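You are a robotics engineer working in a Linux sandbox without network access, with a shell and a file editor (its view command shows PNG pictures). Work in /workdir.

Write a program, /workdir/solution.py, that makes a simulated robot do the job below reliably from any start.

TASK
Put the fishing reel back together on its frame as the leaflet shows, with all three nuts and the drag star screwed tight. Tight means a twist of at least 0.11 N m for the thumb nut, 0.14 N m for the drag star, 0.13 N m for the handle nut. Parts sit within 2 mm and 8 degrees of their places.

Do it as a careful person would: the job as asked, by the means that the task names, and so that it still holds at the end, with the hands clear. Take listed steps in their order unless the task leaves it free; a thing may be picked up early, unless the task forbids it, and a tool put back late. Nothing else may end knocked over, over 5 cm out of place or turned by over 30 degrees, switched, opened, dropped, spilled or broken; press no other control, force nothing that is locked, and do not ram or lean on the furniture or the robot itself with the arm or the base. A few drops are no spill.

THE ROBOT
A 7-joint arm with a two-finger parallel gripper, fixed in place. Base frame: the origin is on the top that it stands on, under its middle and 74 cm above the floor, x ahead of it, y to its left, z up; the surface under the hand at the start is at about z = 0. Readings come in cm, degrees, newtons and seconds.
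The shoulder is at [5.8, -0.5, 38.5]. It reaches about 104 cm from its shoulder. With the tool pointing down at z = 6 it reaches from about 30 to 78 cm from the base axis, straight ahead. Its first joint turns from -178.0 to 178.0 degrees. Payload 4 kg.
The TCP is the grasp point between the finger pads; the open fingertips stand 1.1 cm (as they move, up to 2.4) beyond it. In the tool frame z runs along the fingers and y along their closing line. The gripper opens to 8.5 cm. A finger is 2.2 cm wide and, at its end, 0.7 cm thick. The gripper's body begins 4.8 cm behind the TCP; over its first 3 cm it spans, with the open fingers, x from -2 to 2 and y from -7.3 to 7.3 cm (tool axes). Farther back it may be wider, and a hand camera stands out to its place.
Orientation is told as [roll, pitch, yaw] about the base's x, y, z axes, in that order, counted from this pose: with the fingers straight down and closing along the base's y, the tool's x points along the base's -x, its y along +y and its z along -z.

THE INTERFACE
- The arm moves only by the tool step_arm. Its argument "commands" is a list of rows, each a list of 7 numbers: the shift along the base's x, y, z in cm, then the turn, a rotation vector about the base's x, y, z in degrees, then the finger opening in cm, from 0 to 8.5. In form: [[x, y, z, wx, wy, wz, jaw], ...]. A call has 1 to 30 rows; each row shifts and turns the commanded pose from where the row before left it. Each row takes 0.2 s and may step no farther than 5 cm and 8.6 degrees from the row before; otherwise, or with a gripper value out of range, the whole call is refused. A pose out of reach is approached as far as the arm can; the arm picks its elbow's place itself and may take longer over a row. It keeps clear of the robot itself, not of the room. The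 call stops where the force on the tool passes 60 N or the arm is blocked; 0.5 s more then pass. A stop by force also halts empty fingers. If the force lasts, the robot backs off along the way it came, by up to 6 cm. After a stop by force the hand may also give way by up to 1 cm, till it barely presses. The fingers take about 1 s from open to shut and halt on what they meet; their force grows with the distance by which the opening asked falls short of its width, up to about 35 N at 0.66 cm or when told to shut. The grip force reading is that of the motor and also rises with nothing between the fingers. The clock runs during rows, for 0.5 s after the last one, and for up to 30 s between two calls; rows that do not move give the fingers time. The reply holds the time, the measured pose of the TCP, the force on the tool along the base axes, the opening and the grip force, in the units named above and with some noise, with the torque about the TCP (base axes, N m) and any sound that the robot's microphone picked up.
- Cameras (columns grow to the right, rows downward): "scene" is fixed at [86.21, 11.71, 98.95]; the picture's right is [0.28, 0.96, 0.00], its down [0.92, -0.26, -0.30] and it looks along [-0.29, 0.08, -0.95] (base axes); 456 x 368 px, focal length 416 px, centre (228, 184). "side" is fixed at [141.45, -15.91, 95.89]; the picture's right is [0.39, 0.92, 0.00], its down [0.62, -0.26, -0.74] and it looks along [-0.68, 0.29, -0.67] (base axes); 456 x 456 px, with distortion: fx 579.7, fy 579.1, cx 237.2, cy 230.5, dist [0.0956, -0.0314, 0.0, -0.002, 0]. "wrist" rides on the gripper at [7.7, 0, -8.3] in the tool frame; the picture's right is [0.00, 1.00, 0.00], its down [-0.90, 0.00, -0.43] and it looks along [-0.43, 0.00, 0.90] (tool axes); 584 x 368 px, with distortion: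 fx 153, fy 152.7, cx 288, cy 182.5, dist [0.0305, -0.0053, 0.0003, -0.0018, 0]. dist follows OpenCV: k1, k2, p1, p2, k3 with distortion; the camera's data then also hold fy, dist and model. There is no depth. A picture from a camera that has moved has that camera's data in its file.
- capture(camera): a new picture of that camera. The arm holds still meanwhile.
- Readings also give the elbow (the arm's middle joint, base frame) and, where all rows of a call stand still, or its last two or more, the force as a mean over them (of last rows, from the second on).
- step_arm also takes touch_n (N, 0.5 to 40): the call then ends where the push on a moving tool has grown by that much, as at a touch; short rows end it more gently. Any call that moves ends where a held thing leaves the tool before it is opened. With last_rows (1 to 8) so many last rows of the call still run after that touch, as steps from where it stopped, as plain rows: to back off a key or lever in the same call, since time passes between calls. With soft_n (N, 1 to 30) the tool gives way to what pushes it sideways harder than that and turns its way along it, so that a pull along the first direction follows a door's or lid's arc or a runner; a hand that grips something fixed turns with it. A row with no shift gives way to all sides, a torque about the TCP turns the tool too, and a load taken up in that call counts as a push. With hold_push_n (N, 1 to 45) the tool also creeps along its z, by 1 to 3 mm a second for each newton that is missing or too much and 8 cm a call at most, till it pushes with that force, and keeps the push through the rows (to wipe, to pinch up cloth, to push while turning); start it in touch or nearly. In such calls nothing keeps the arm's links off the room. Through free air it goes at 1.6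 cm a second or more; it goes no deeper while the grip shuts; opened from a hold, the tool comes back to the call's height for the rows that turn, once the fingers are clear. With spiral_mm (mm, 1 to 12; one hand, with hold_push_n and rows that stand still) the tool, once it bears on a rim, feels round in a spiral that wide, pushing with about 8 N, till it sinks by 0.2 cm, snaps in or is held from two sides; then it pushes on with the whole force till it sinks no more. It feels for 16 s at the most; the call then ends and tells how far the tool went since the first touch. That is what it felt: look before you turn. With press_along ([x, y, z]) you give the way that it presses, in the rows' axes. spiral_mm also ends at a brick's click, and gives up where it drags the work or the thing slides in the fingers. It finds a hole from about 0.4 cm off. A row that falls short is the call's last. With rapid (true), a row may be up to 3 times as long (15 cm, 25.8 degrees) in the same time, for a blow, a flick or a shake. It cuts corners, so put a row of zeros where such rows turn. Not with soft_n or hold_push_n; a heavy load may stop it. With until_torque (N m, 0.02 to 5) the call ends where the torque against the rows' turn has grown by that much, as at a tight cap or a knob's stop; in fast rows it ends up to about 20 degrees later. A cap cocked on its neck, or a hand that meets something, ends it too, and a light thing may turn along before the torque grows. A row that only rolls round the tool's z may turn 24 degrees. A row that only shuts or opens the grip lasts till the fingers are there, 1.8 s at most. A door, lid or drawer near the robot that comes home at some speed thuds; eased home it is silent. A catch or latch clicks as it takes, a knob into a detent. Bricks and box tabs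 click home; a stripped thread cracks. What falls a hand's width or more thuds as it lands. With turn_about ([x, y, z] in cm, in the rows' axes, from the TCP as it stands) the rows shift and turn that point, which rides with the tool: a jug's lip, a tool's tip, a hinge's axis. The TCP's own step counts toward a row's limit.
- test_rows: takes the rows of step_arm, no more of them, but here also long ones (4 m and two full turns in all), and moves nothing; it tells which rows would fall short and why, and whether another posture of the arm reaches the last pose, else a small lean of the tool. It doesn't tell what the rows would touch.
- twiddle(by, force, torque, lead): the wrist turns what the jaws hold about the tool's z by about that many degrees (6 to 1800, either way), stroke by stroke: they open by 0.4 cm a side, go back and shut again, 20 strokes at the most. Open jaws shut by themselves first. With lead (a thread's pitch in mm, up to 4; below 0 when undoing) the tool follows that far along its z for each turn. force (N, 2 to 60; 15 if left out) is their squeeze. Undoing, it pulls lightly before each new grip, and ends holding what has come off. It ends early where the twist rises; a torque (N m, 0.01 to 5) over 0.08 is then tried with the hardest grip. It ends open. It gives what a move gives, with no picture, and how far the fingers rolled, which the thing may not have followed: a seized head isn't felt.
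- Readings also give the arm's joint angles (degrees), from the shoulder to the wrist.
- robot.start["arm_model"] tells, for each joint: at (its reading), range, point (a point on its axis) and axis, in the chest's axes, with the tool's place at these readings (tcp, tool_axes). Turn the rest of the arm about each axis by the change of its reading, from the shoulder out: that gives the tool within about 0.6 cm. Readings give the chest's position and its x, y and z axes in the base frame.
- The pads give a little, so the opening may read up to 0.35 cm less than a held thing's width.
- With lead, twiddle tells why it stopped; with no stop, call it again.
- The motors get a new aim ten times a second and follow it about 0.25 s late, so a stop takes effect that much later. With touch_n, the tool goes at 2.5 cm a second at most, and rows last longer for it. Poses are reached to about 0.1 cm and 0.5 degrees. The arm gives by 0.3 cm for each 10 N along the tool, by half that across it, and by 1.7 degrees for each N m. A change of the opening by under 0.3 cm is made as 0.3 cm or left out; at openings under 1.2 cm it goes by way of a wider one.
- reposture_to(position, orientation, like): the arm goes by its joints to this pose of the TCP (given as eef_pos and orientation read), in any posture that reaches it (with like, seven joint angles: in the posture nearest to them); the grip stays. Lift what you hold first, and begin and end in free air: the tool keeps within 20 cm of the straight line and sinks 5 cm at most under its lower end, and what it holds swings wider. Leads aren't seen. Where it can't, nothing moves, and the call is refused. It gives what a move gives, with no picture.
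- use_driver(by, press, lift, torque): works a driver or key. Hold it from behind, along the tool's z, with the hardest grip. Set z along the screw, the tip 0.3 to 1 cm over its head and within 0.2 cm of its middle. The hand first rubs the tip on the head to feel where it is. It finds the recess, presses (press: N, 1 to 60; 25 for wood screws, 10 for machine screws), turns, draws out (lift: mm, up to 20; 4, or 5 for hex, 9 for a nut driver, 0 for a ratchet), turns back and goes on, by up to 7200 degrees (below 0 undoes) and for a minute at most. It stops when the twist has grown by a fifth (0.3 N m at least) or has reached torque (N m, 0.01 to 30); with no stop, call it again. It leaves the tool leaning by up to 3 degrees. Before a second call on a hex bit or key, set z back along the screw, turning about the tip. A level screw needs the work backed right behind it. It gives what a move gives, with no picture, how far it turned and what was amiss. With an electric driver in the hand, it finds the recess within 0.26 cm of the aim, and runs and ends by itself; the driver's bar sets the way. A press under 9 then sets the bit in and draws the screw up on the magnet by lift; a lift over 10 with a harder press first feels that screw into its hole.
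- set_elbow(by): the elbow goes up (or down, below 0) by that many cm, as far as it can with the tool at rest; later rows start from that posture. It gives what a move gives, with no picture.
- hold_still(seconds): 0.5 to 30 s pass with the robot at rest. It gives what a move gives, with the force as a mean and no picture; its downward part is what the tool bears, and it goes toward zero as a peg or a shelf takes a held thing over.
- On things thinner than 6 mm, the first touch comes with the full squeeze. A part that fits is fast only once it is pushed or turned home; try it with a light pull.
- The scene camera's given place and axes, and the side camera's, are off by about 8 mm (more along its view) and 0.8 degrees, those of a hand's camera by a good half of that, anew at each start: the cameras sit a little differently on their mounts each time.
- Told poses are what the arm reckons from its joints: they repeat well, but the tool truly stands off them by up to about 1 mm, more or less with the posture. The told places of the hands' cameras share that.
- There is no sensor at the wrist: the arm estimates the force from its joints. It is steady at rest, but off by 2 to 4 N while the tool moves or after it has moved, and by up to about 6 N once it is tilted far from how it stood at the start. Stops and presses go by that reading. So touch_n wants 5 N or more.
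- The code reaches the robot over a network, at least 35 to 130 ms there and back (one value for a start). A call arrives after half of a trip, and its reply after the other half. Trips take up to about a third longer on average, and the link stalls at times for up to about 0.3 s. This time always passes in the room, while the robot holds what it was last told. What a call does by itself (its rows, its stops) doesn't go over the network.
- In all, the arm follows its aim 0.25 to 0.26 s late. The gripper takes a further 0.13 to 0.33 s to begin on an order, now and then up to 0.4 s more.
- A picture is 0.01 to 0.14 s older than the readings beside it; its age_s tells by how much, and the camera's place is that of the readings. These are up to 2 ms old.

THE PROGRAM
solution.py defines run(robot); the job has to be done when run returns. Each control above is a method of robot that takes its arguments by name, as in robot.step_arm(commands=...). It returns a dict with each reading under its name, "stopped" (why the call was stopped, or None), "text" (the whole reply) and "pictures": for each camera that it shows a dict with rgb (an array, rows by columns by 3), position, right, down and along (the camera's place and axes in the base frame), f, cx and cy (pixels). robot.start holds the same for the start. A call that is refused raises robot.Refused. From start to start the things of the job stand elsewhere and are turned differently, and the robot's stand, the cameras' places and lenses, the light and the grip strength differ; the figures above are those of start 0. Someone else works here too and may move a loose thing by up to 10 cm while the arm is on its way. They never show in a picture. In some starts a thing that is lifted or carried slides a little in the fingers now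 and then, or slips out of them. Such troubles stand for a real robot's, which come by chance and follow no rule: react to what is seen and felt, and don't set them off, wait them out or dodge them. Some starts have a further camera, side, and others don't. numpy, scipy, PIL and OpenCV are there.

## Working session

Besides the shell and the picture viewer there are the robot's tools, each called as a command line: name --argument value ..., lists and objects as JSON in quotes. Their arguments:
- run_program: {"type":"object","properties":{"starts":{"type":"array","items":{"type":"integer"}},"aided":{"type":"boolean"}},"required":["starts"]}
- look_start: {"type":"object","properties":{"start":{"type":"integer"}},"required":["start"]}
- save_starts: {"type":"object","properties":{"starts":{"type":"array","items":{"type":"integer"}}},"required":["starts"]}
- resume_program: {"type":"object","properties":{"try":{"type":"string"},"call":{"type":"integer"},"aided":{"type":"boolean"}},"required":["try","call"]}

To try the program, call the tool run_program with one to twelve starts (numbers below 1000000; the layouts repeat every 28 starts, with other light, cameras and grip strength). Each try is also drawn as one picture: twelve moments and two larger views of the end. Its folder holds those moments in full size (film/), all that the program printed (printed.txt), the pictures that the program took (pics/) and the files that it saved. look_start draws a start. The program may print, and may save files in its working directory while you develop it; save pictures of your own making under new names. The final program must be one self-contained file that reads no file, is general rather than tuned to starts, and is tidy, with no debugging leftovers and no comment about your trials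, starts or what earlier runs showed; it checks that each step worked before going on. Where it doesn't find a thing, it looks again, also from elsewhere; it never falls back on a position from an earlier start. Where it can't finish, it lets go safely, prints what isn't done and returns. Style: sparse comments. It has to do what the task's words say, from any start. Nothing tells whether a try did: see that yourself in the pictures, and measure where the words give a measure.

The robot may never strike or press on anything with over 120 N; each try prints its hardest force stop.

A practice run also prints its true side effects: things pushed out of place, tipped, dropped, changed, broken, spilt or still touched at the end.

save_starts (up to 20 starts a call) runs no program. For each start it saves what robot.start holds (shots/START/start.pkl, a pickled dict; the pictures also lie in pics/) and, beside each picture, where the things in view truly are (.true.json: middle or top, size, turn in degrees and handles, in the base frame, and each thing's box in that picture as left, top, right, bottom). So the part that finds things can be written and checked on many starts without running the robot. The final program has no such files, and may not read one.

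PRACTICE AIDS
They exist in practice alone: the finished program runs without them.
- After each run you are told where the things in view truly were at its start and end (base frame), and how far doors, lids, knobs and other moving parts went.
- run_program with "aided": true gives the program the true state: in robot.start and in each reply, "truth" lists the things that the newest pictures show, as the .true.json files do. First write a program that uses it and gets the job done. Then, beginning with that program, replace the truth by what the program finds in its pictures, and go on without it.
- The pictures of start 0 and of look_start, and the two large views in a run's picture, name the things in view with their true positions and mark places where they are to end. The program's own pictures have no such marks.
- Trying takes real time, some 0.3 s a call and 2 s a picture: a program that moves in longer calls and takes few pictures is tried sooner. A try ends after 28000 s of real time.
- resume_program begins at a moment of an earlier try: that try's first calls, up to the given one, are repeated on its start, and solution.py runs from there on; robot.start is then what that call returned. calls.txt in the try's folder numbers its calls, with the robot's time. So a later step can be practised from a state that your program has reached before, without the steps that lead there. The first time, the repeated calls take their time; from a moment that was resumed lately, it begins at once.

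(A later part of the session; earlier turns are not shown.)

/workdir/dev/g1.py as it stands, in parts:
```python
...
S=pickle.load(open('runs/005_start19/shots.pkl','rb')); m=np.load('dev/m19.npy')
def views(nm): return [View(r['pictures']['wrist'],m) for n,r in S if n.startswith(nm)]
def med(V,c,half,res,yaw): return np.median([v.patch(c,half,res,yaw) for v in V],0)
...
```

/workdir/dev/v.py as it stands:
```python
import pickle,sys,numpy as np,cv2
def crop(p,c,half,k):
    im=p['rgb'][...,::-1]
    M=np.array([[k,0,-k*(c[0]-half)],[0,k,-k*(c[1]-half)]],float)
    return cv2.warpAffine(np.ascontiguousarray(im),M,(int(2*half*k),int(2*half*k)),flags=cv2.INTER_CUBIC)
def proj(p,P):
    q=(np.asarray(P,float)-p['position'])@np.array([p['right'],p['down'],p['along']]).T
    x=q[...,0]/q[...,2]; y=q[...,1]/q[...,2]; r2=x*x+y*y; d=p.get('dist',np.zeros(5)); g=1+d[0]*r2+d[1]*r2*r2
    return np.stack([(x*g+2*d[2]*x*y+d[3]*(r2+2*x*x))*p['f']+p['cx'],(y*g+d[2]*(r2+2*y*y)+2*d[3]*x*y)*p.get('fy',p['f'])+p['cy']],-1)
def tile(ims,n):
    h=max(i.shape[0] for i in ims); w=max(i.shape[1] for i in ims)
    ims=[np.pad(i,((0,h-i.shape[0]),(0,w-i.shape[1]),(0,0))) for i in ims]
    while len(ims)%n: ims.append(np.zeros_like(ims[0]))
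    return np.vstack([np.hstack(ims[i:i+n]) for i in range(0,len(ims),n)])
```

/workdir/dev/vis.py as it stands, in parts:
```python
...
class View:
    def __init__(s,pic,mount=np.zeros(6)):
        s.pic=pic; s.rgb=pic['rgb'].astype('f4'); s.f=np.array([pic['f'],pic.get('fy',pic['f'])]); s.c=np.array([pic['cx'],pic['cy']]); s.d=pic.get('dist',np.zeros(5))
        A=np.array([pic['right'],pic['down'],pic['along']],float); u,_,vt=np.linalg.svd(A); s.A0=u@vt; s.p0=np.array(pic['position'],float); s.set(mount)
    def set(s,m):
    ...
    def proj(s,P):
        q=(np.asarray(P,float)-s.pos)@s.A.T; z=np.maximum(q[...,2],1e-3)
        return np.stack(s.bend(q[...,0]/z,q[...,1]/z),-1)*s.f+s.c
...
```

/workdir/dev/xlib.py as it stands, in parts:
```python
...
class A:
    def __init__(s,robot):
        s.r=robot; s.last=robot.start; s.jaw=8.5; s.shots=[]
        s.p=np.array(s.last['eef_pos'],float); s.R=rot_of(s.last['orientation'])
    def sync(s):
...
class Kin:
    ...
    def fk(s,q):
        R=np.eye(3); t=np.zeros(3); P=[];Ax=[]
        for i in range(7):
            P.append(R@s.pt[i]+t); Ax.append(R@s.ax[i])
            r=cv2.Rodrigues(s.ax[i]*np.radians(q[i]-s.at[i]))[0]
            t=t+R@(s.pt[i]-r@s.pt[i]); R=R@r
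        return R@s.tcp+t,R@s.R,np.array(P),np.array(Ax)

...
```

View /workdir/pics/m.png

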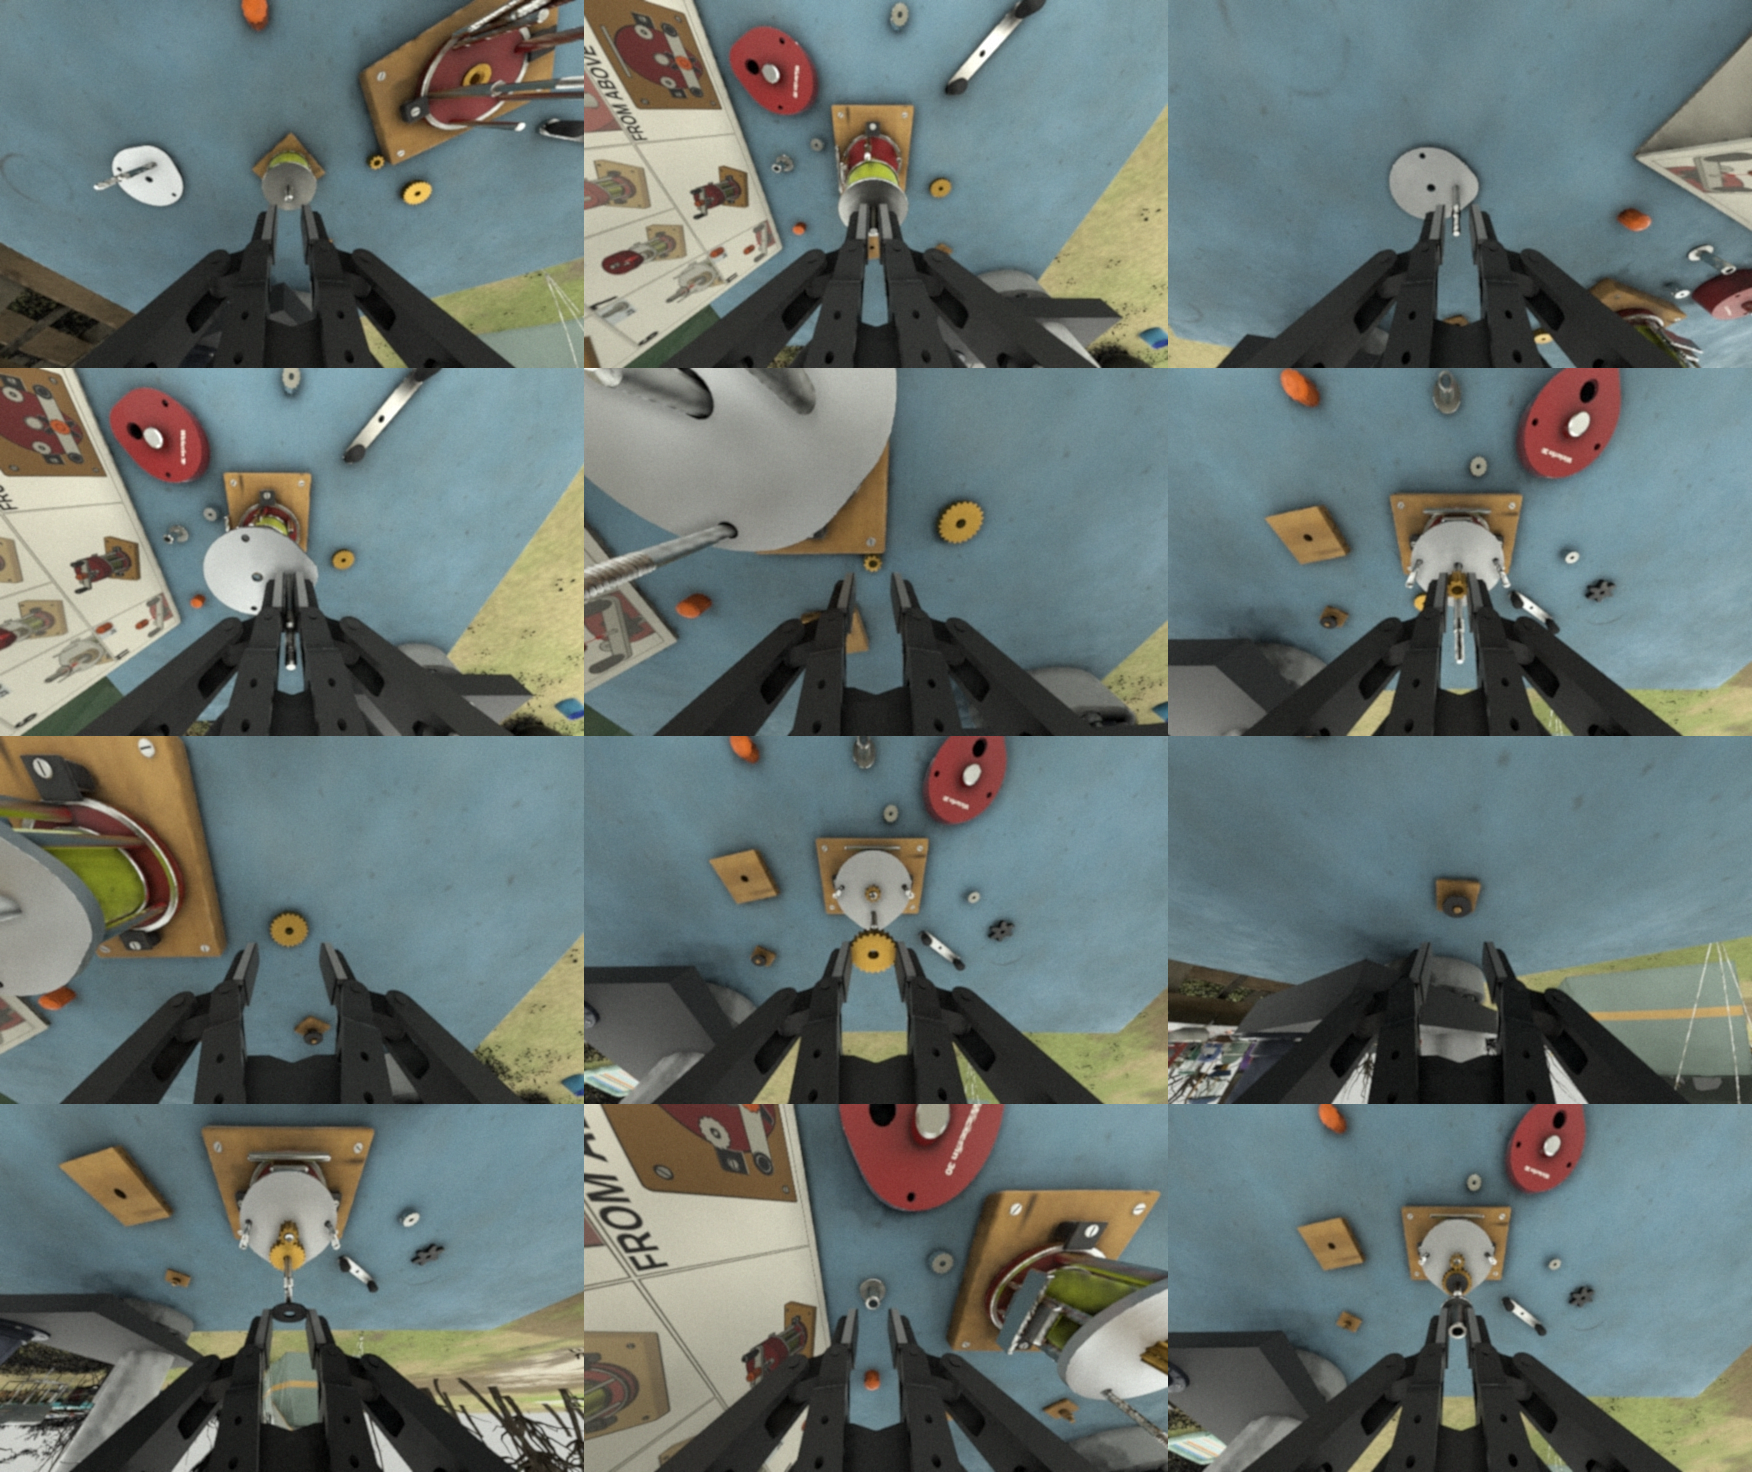

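```bash
cd /workdir; cat > /tmp/a.py <<'E'
import sys; sys.path.insert(0,'dev')
from vis import *
ims=[]
for i in range(28):
    s=pickle.load(open(f'shots/{i}/start.pkl','rb'))
    im=np.ascontiguousarray(s['pictures']['scene']['rgb'][...,::-1]); 
    im=cv2.resize(im,None,fx=.8,fy=.8,interpolation=cv2.INTER_AREA)
    cv2.putText(im,str(i),(5,20),0,.7,(255,255,255),2); ims.append(im)
    p=s['pictures']['scene']; print(i,s['eef_pos'],s['orientation'],p['rgb'].shape,p['position'],p['f'],s['pictures']['wrist']['rgb'].shape,s['pictures']['wrist']['f'])
cv2.imwrite('pics/m.png',tile(ims[:15],5)); cv2.imwrite('pics/m2.png',tile(ims[15:],5))
E
python /tmp/a.py
```

```text
0 [54.87, 3.15, 36.5] [0.0, -0.1, 0.0] (368, 456, 3) [86.21 11.71 98.95] 416.0 (368, 584, 3) 153.0
1 [24.66, 34.91, 36.02] [0.1, 0.1, -0.2] (368, 456, 3) [ 61.69  23.33 111.01] 428.9 (368, 584, 3) 153.0
2 [54.25, -3.5, 32.39] [0.0, -0.1, 0.0] (368, 456, 3) [147.32 -16.26  90.32] 505.5 (368, 584, 3) 153.0
3 [5.7, 45.09, 31.51] [0.0, 0.0, 0.0] (368, 456, 3) [-48.75  90.5   42.89] 475.0 (368, 584, 3) 153.0
4 [45.13, -29.2, 32.97] [0.0, -0.1, 0.1] (368, 456, 3) [ 90.66 -13.73 104.35] 410.6 (368, 584, 3) 153.0
5 [46.86, 27.55, 39.97] [0.0, 0.0, 0.0] (368, 456, 3) [ 55.54   7.43 115.52] 453.6 (368, 584, 3) 153.0
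6 [47.15, 2.55, 33.88] [0.1, 0.0, -0.1] (368, 456, 3) [ 62.72   5.41 114.5 ] 370.6 (368, 584, 3) 153.0
7 [53.75, 7.5, 31.55] [-0.1, 0.1, 0.0] (368, 456, 3) [ 24.73   7.67 111.44] 471.2 (368, 584, 3) 153.0
8 [48.03, 25.38, 37.21] [0.0, 0.0, 0.0] (368, 456, 3) [ 22.15  54.46 107.5 ] 399.1 (368, 584, 3) 153.0
9 [54.04, -1.56, 36.52] [0.2, -0.2, -0.3] (368, 456, 3) [ 84.33  -3.9  102.34] 422.0 (368, 584, 3) 153.0
10 [49.61, -4.08, 34.04] [0.1, -0.1, 0.3] (368, 456, 3) [ 82.52  -1.   112.67] 469.3 (368, 584, 3) 153.0
11 [15.64, 43.25, 30.82] [0.0, 0.0, -0.1] (368, 456, 3) [ 56.68   6.96 115.74] 428.2 (368, 584, 3) 153.0
12 [33.41, 40.93, 33.49] [0.0, 0.0, 0.0] (368, 456, 3) [ 51.22   7.24 117.38] 420.0 (368, 584, 3) 153.0
13 [19.91, 41.42, 31.65] [0.0, 0.0, 0.0] (368, 456, 3) [ 32.46   7.42 107.49] 478.6 (368, 584, 3) 153.0
14 [48.1, 25.27, 37.04] [0.0, 0.0, 0.0] (368, 456, 3) [ 84.17  -7.55 135.36] 505.5 (368, 584, 3) 153.0
15 [54.16, 2.91, 35.22] [0.1, 0.0, 0.0] (368, 456, 3) [ 69.3   12.27 113.32] 449.5 (368, 584, 3) 153.0
16 [33.38, 28.81, 36.85] [0.1, -0.1, 0.0] (368, 456, 3) [ 84.55  14.65 100.08] 386.6 (368, 584, 3) 153.0
17 [42.57, 17.17, 38.83] [0.0, 0.0, 0.1] (368, 456, 3) [ 37.55  65.53 116.95] 446.8 (368, 584, 3) 153.0
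18 [45.01, 12.77, 35.57] [0.1, 0.0, -0.2] (368, 456, 3) [ 63.66   8.46 109.67] 389.0 (368, 584, 3) 153.0
19 [30.66, 40.16, 29.33] [0.0, 0.0, 0.0] (368, 456, 3) [ 38.27  -0.3  105.57] 491.7 (368, 584, 3) 153.0
20 [46.82, 1.07, 34.15] [0.0, -0.1, -0.1] (368, 456, 3) [  6.78  19.   106.21] 416.6 (368, 584, 3) 153.0
21 [47.92, -8.33, 38.93] [0.0, 0.0, 0.1] (368, 456, 3) [ 65.51 -15.01 110.35] 448.4 (368, 584, 3) 153.0
22 [57.39, 3.32, 30.55] [-0.1, 0.0, 0.0] (368, 456, 3) [ 24.18   1.79 105.86] 391.3 (368, 584, 3) 153.0
23 [45.55, -29.65, 36.48] [0.0, 0.0, 0.0] (368, 456, 3) [ 83.58  16.62 108.93] 387.0 (368, 584, 3) 153.0
24 [4.73, 49.3, 33.5] [0.1, 0.1, -0.1] (368, 456, 3) [ 21.63  30.37 110.54] 451.1 (368, 584, 3) 153.0
25 [30.68, 39.1, 38.06] [0.0, 0.0, 0.0] (368, 456, 3) [ 56.73 -23.49 110.74] 476.0 (368, 584, 3) 153.0
26 [47.26, 26.84, 36.94] [0.1, 0.0, 0.0] (368, 456, 3) [ 67.84 -11.17 102.52] 413.7 (368, 584, 3) 153.0
27 [47.35, 0.66, 38.45] [0.0, 0.0, 0.0] (368, 456, 3) [ 26.    27.   114.03] 422.0 (368, 584, 3) 153.0
```

View /workdir/pics/m.png

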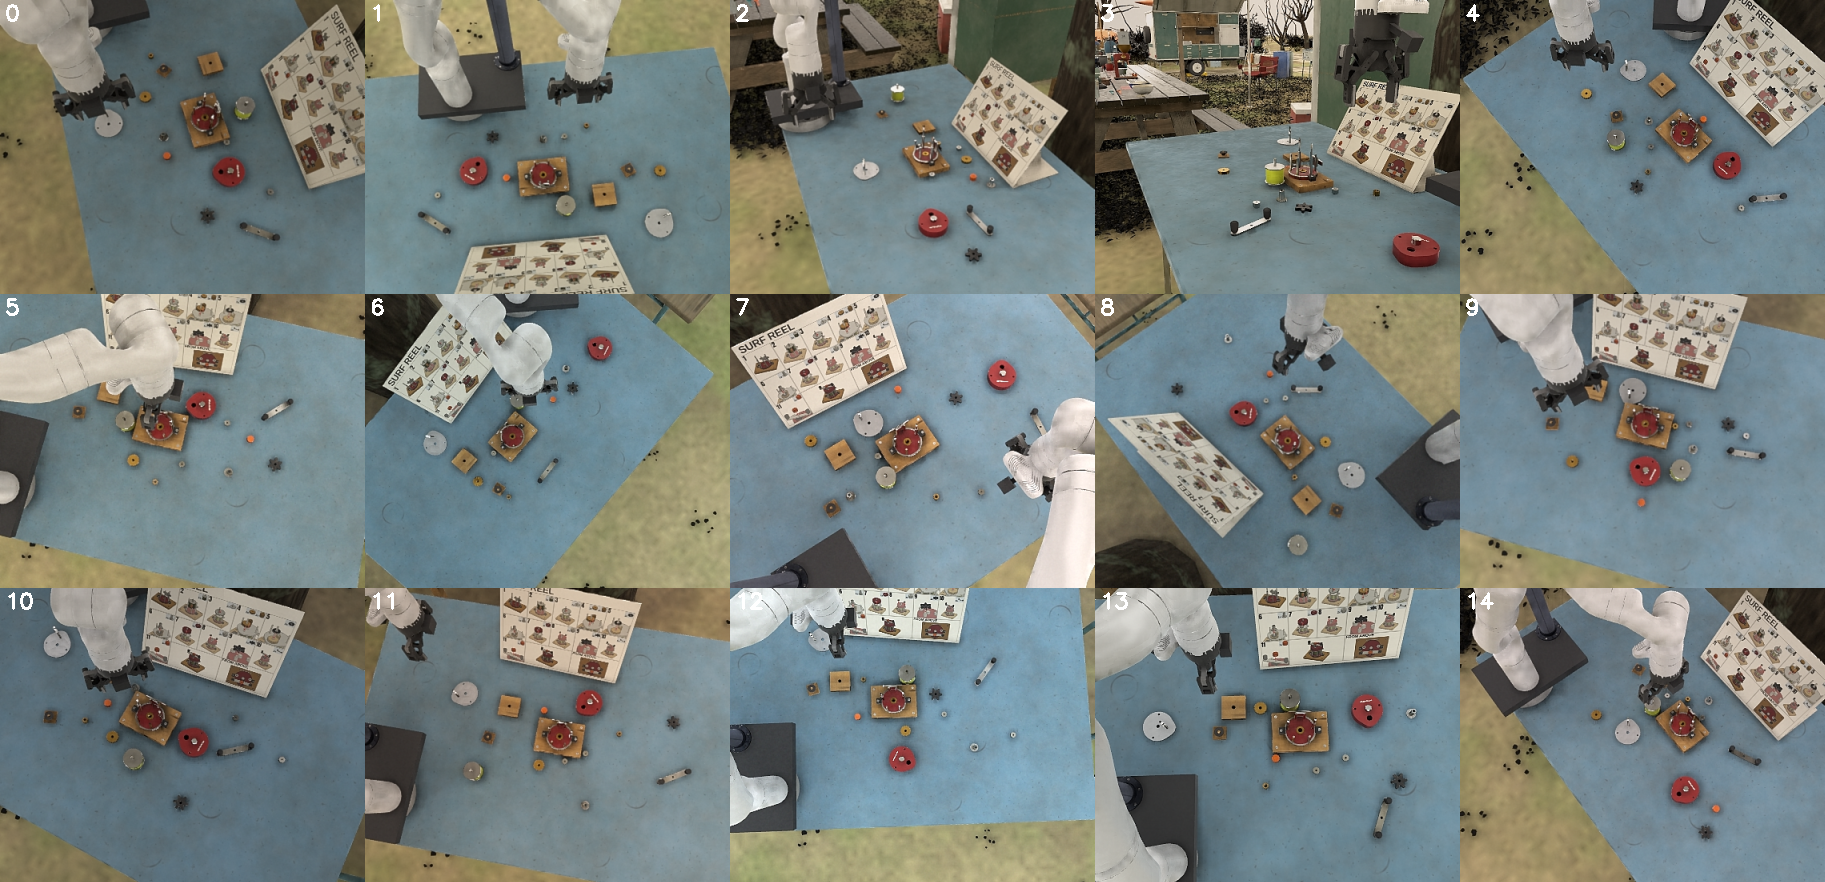

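View /workdir/pics/m2.png

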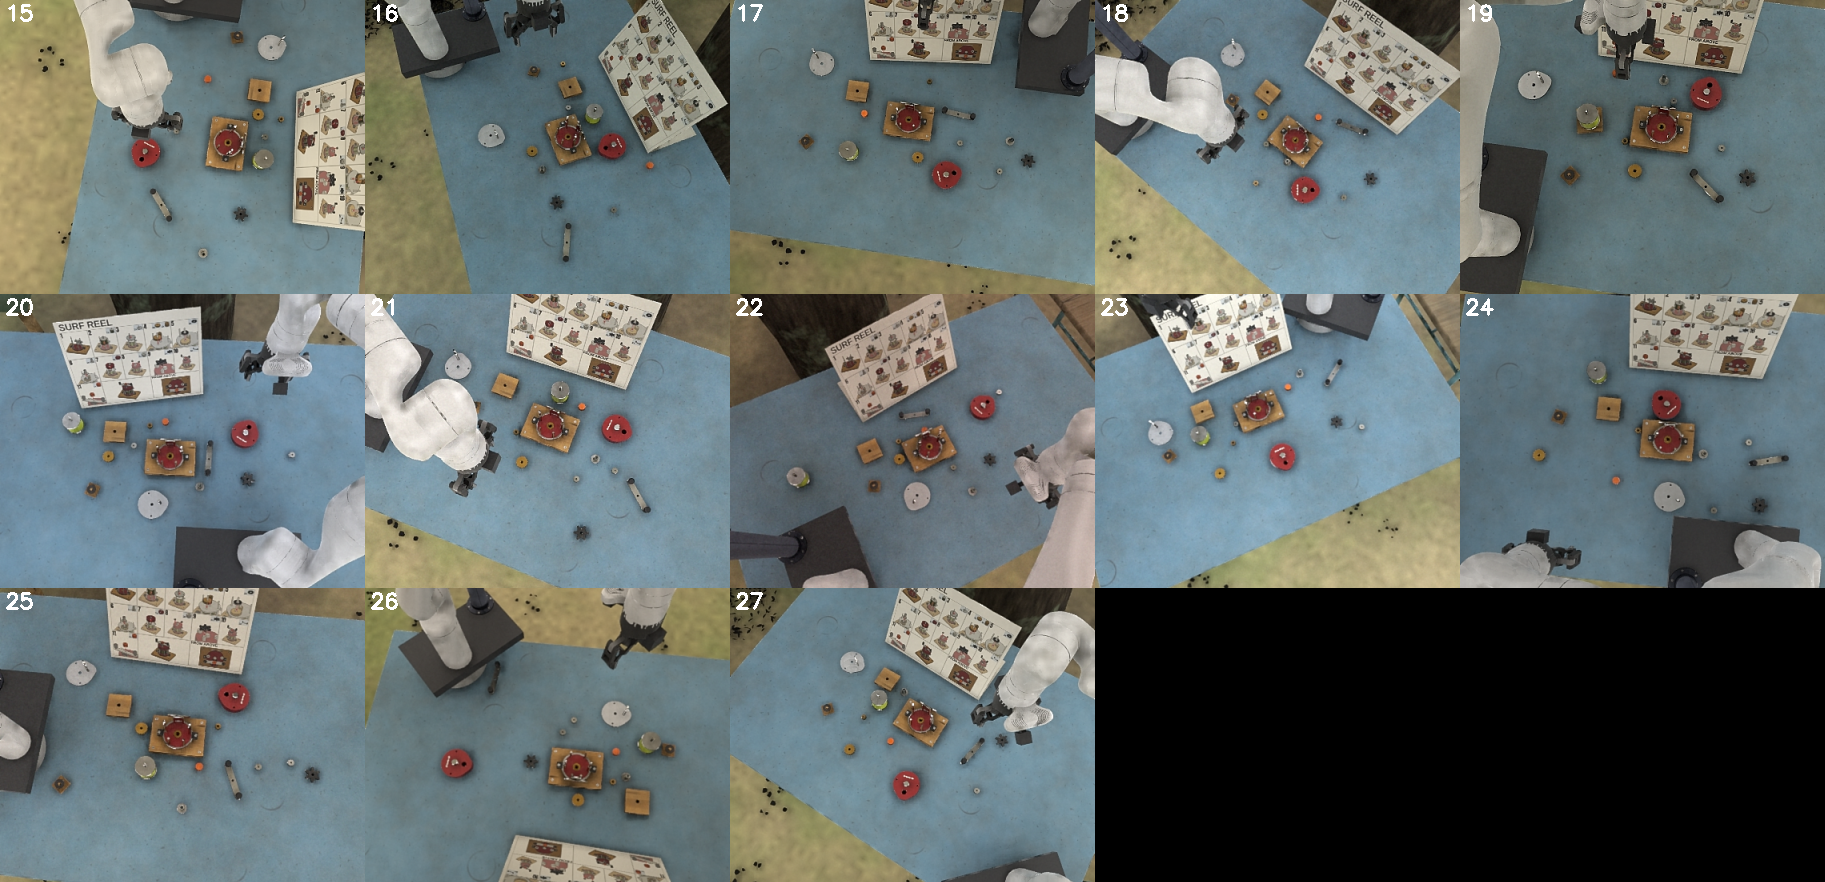

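```bash
cd /workdir; df -h . | tail -1; du -sh runs; cat runs/005_start19/pics/008_wrist.json; head -20 runs/005_start19/calls.txt | cut -c1-200; cat > /tmp/a.py <<'E'
import sys; sys.path.insert(0,'dev')
from xlib import *
np.set_printoptions(precision=2,suppress=True,linewidth=160)
for i in (0,7,19):
    s=pickle.load(open(f'shots/{i}/start.pkl','rb')); k=Kin(s)
    print(s['arm_model'].keys(), s['chest position'])
    p,R,P,A=k.fk(np.zeros(7)); print(p,R,P,A,k.rng,sep='\n')
print(s.keys()); print({k:v for k,v in s['pictures']['wrist'].items() if k!='rgb'}); print(s['text'])
E
python /tmp/a.py
```

```text
/dev/vda        252G  1.7G   80G   3% /
185M	runs
{"position": [22.95, 26.92, 19.43], "right": [-0.9216, -0.3881, 0.0013], "down": [-0.3503, 0.8329, 0.4284], "along": [-0.1674, 0.3944, -0.9036], "f": 153.0, "cx": 288.0, "cy": 182.5, "fy": 152.7, "dist": [0.0305, -0.0053, 0.0003, -0.0018, 0], "model": "radial", "age_s": 0.032}1 6.8 s reposture_to
2 7.9 s step_arm
3 9.3 s step_arm
4 12.2 s step_arm
5 13.3 s step_arm
6 13.4 s capture
7 14.4 s step_arm
8 16.1 s step_arm
9 17.1 s step_arm
10 17.2 s capture
11 18.2 s step_arm
12 19.9 s step_arm
13 21.0 s step_arm
14 21.1 s capture
15 22.1 s step_arm
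16 23.9 s step_arm
17 24.9 s step_arm
18 24.9 s capture
19 25.9 s step_arm
20 28.1 s step_arm
dict_keys(['at', 'range', 'point', 'axis', 'slides', 'tcp', 'tool_axes']) [-0.0, 0.01, 38.48]
[  5.99   0.16 142.94]
[[-1.  0. -0.]
 [-0. -1.  0.]
 [-0.  0.  1.]]
[[  6.     0.01  25.65]
 [  6.    -0.53  38.48]
 [  5.99  -1.17  59.52]
 [  6.    -0.53  80.56]
 [  6.     0.11 101.4 ]
 [  5.99   0.12 111.99]
 [  5.99   0.15 128.74]]
[[ 0.  0.  1.]
 [-0.  1.  0.]
 [ 0. -0. -1.]
 [-0.  1. -0.]
 [ 0. -0. -1.]
 [-0.  1. -0.]
 [ 0. -0. -1.]]
[[-175.  175.]
 [-126.  126.]
 [-175.  175.]
 [   2.  145.]
 [-175.  175.]
 [-117.  117.]
 [-175.  175.]]
dict_keys(['at', 'range', 'point', 'axis', 'slides', 'tcp', 'tool_axes']) [-0.01, 0.01, 38.49]
[  5.99   0.15 142.96]
[[-1. -0.  0.]
 [ 0. -1. -0.]
 [ 0. -0.  1.]]
[[  5.99   0.01  25.66]
 [  5.99  -0.53  38.49]
 [  5.99  -1.16  59.53]
 [  5.99  -0.52  80.57]
 [  6.     0.11 101.41]
 [  5.99   0.13 112.01]
 [  5.99   0.15 128.76]]
[[ 0.  0.  1.]
 [ 0.  1.  0.]
 [-0. -0. -1.]
 [-0.  1. -0.]
 [-0.  0. -1.]
 [-0.  1.  0.]
 [-0.  0. -1.]]
[[-175.  175.]
 [-126.  126.]
 [-175.  175.]
 [   2.  145.]
 [-175.  175.]
 [-117.  117.]
 [-175.  175.]]
dict_keys(['at', 'range', 'point', 'axis', 'slides', 'tcp', 'tool_axes']) [-0.01, -0.01, 38.47]
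[  6.     0.12 142.94]
[[-1.  0.  0.]
 [-0. -1. -0.]
 [ 0. -0.  1.]]
[[  5.99  -0.01  25.64]
 [  5.99  -0.55  38.47]
 [  5.99  -1.18  59.51]
 [  5.99  -0.55  80.55]
 [  5.99   0.09 101.4 ]
 [  5.99   0.11 111.99]
 [  5.99   0.12 128.74]]
[[ 0.  0.  1.]
 [ 0.  1.  0.]
 [-0. -0. -1.]
 [-0.  1. -0.]
 [-0.  0. -1.]
 [-0.  1.  0.]
 [-0.  0. -1.]]
[[-175.  175.]
 [-126.  126.]
 [-175.  175.]
 [   2.  145.]
 [-175.  175.]
 [-117.  117.]
 [-175.  175.]]
dict_keys(['stopped', 'text', 't', 'eef_pos', 'orientation', 'force', 'wrist_torque', 'gripper_width', 'grip_force', 'joint angles', 'elbow', 'chest position', 'chest axes', 'pictures', 'arm_model'])
{'position': array([22.94, 40.22, 37.63]), 'right': array([-0.,  1., -0.]), 'down': array([0.9 , 0.  , 0.43]), 'along': array([ 0.43, -0.  , -0.9 ]), 'f': 153.0, 'cx': 288.0, 'cy': 182.5, 'fy': 152.7, 'dist': array([ 0.03, -0.01,  0.  , -0.  ,  0.  ]), 'model': 'radial', 'age_s': 0.035}
t: 0.0
eef_pos: [30.66, 40.16, 29.33]
orientation: [0.0, 0.0, 0.0]
force: [0.0, 0.0, 0.0]
wrist_torque: [0.0, 0.0, 0.0]
gripper_width: 8.51
grip_force: 0.0
joint angles: [52.5, 28.4, -8.8, 91.1, 4.8, 60.9, 117.4]
elbow: [18.62, 15.5, 75.52]
chest position: [-0.01, -0.01, 38.47]
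chest axes: [[1.0, -0.0002, 0.0], [0.0002, 1.0, 0.0], [0.0, 0.0, 1.0]]
```

```bash
cd /workdir; cat > /tmp/a.py <<'E'
import sys; sys.path.insert(0,'dev')
from vis import *
ims=[]
for i in range(12):
    s=pickle.load(open(f'shots/{i}/start.pkl','rb'))
    for c in ('side',):
        v=View(s['pictures'][c]); 
        ims.append(crop(s['pictures'][c],v.proj(np.array(s['eef_pos'])+[0,0,10]),70,3))
cv2.imwrite('pics/m.png',tile(ims,4))
E
python /tmp/a.py
```

```text
Traceback (most recent call last):
  File "/tmp/a.py", line 8, in <module>
    ims.append(crop(s['pictures'][c],v.proj(np.array(s['eef_pos'])+[0,0,10]),70,3))
               ^^^^
NameError: name 'crop' is not defined
```

View /workdir/pics/m.png

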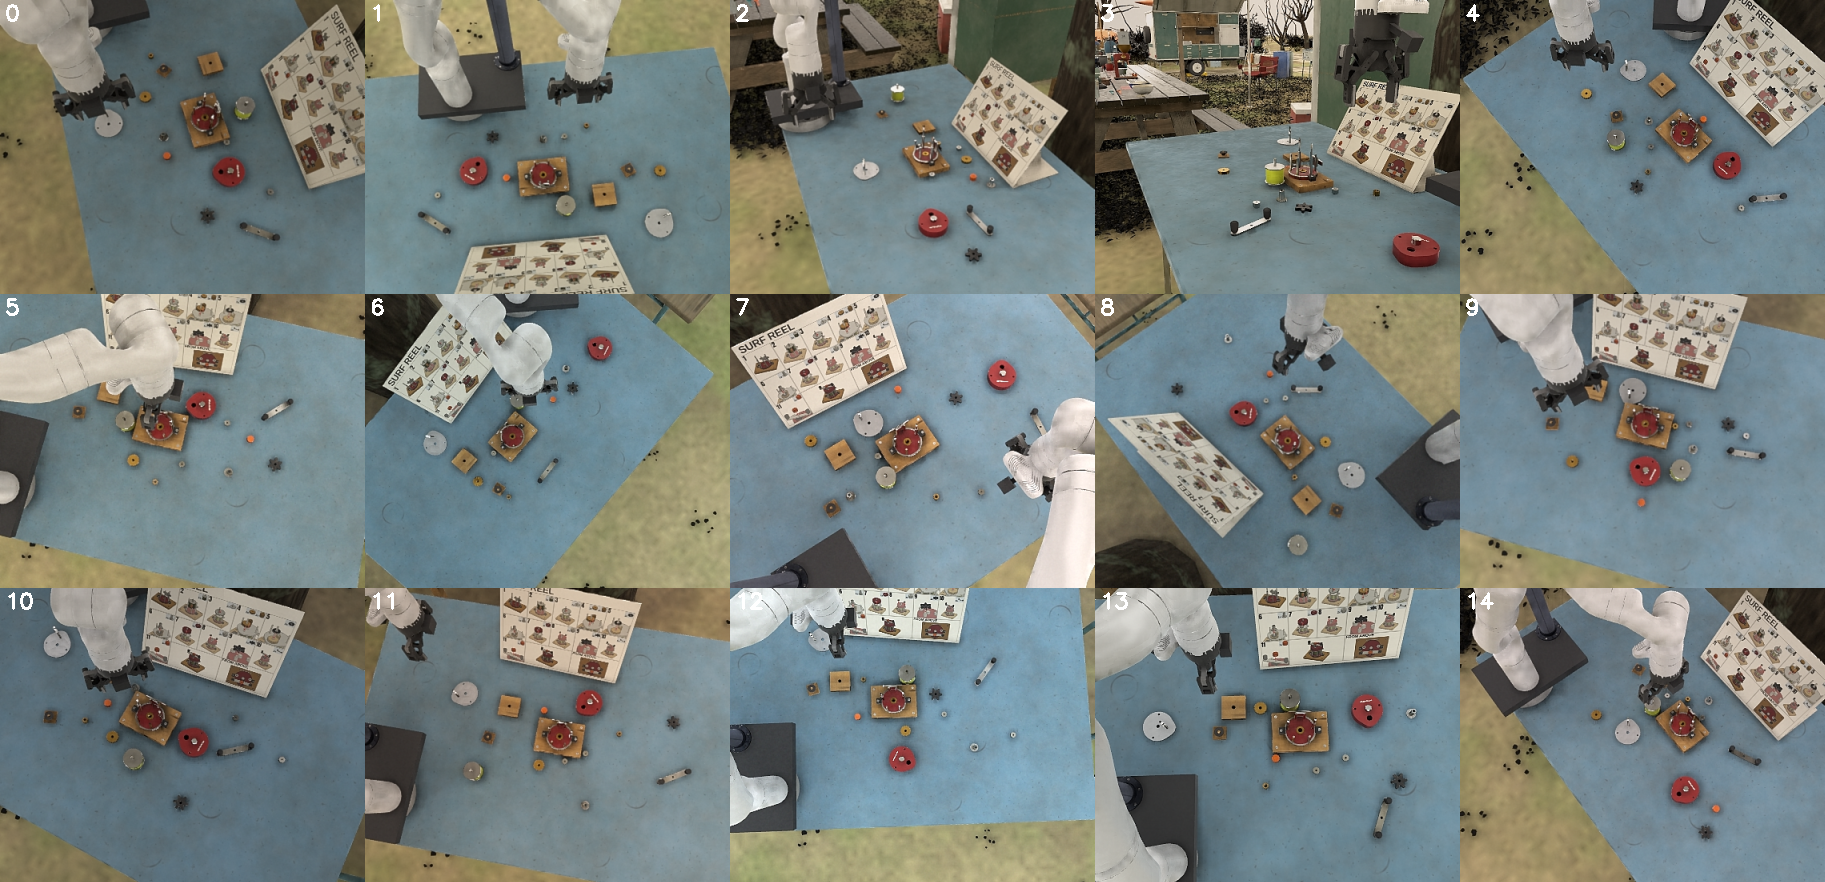

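```bash
cd /workdir; sed -i 's/from vis import \*/from vis import *\nfrom v import crop/' /tmp/a.py; python /tmp/a.py
```

```text
(no output)
```

View /workdir/pics/m.png

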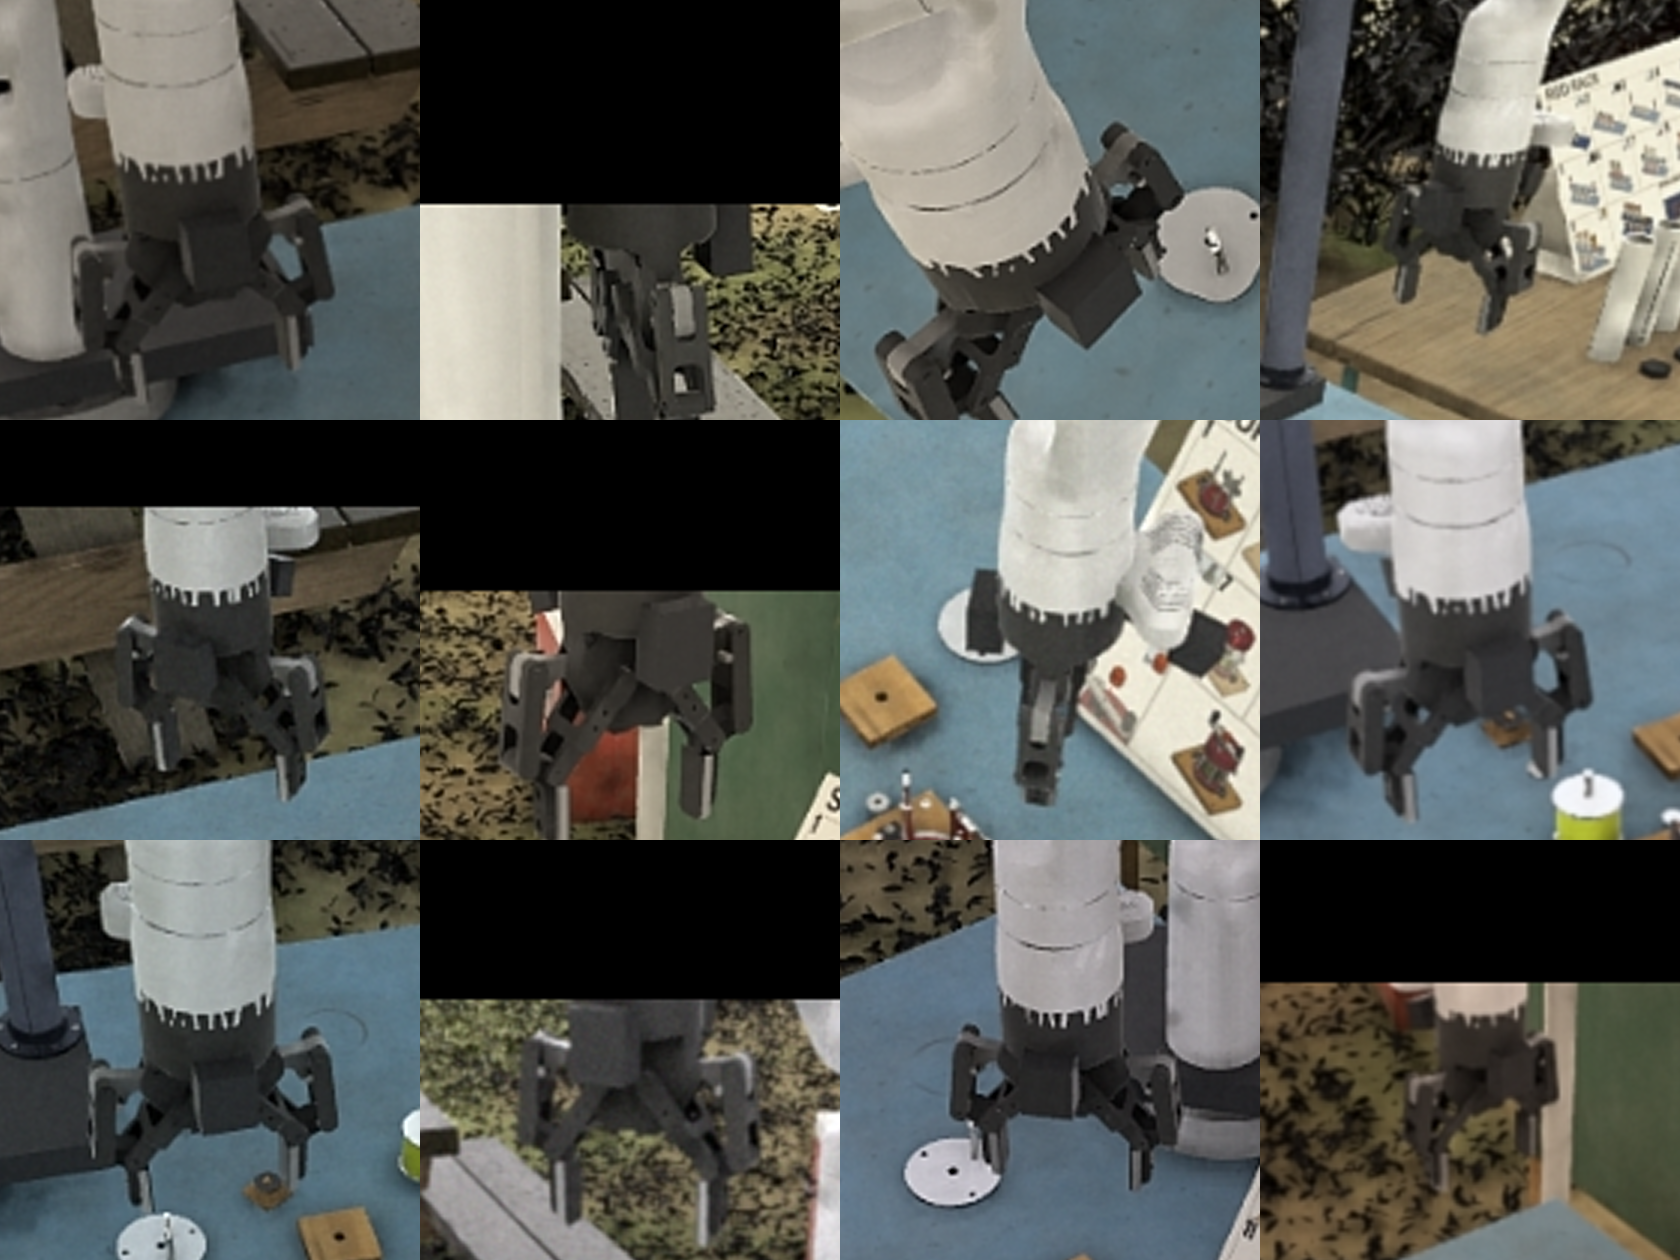

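```bash
cd /workdir; cat > /tmp/a.py <<'E'
import sys; sys.path.insert(0,'dev')
from vis import *
import json
def table(rgb):
    a=rgb.reshape(-1,3).astype(float)+1
    m=(a[:,2]>1.15*a[:,0])&(a[:,1]>1.03*a[:,0])&(a[:,2]>a[:,1])&(a[:,2]>50)
    return np.median(a[m],0),m.mean()
rows=[]
for i in range(28):
    s=pickle.load(open(f'shots/{i}/start.pkl','rb'))
    print(i,[(c,*table(s['pictures'][c]['rgb'])) for c in ('scene','wrist')])
    T=json.load(open(f'shots/{i}/pics/000_wrist.true.json'))['things']
ims=[]
for i in range(28):
    s=pickle.load(open(f'shots/{i}/start.pkl','rb')); rgb=s['pictures']['wrist']['rgb']; t,_=table(rgb)
    ims.append(cv2.resize(np.clip(rgb*np.array([95,130,155])/t,0,255).astype('u1')[...,::-1],None,fx=.65,fy=.65,interpolation=cv2.INTER_AREA))
cv2.imwrite('pics/m.png',tile(ims,5))
E
python /tmp/a.py | sed 's/np.float64//g;s/array//g'
```

```text
0 [('scene', ([ 91., 108., 111.]), (0.5367622520976354)), ('wrist', ([ 98., 116., 119.]), (0.24796195652173914))]
1 [('scene', ([108., 131., 136.]), (0.573691361556064)), ('wrist', ([140., 166., 173.]), (0.44626172572960093))]
2 [('scene', ([120., 141., 146.]), (0.40439073226544625)), ('wrist', ([110., 128., 131.]), (0.25057232727814177))]
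3 [('scene', ([116., 134., 136.]), (0.23196152745995424)), ('wrist', ([141., 170., 176.]), (0.34608583978558666))]
4 [('scene', ([109., 133., 145.]), (0.5490441456903128)), ('wrist', ([107., 134., 145.]), (0.4019086882072662))]
5 [('scene', ([122., 144., 148.]), (0.6287721681922197)), ('wrist', ([137., 159., 162.]), (0.18615061048243))]
6 [('scene', ([103., 133., 146.]), (0.5181576563691839)), ('wrist', ([142., 171., 181.]), (0.39767905002977966))]
7 [('scene', ([130., 153., 165.]), (0.6038210335621663)), ('wrist', ([145., 172., 187.]), (0.3159013921977368))]
8 [('scene', ([ 98., 121., 132.]), (0.5515052917620137)), ('wrist', ([ 96., 123., 137.]), (0.2844001265634306))]
9 [('scene', ([117., 141., 153.]), (0.6751763920671243)), ('wrist', ([150., 176., 191.]), (0.370016564919595))]
10 [('scene', ([ 91., 110., 120.]), (0.6663865846681922)), ('wrist', ([100., 130., 146.]), (0.3925374106611078))]
11 [('scene', ([117., 134., 138.]), (0.499016733409611)), ('wrist', ([146., 166., 170.]), (0.1570828990470518))]
12 [('scene', ([121., 156., 174.]), (0.5866883581235698)), ('wrist', ([101., 125., 139.]), (0.3301583904109589))]
13 [('scene', ([104., 129., 140.]), (0.6325622139588101)), ('wrist', ([120., 141., 150.]), (0.349268537820131))]
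14 [('scene', ([114., 134., 146.]), (0.4704424103737605)), ('wrist', ([ 96., 116., 128.]), (0.29603744788564623))]
15 [('scene', ([113., 135., 140.]), (0.524355215484363)), ('wrist', ([113., 136., 141.]), (0.26192115842763547))]
16 [('scene', ([ 91., 116., 124.]), (0.5411839721586575)), ('wrist', ([ 82., 102., 112.]), (0.29760553156640857))]
17 [('scene', ([ 96., 116., 121.]), (0.6772382723112128)), ('wrist', ([111., 137., 142.]), (0.2582545413936867))]
18 [('scene', ([115., 142., 155.]), (0.5517734553775744)), ('wrist', ([115., 135., 145.]), (0.32101976622989875))]
19 [('scene', ([ 95., 115., 118.]), (0.6318709477498093)), ('wrist', ([ 98., 122., 129.]), (0.38286368374032165))]
20 [('scene', ([110., 139., 158.]), (0.5966759630053394)), ('wrist', ([126., 154., 174.]), (0.3962365991661703))]
21 [('scene', ([122., 147., 160.]), (0.6130994946605645)), ('wrist', ([134., 157., 169.]), (0.287982988385944))]
22 [('scene', ([ 98., 111., 120.]), (0.5209525171624714)), ('wrist', ([ 97., 118., 133.]), (0.31030840530077425))]
23 [('scene', ([124., 155., 172.]), (0.5963660850495804)), ('wrist', ([143., 173., 188.]), (0.30502717391304346))]
24 [('scene', ([ 93., 114., 124.]), (0.6897585335621663)), ('wrist', ([143., 165., 173.]), (0.29527434484812387))]
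25 [('scene', ([112., 135., 144.]), (0.744833381006865)), ('wrist', ([106., 129., 139.]), (0.2624376488981537))]
26 [('scene', ([101., 119., 123.]), (0.6252860411899314)), ('wrist', ([125., 157., 166.]), (0.3862743820726623))]
27 [('scene', ([111., 137., 148.]), (0.5916344870327994)), ('wrist', ([128., 163., 180.]), (0.4043143240023824))]
```

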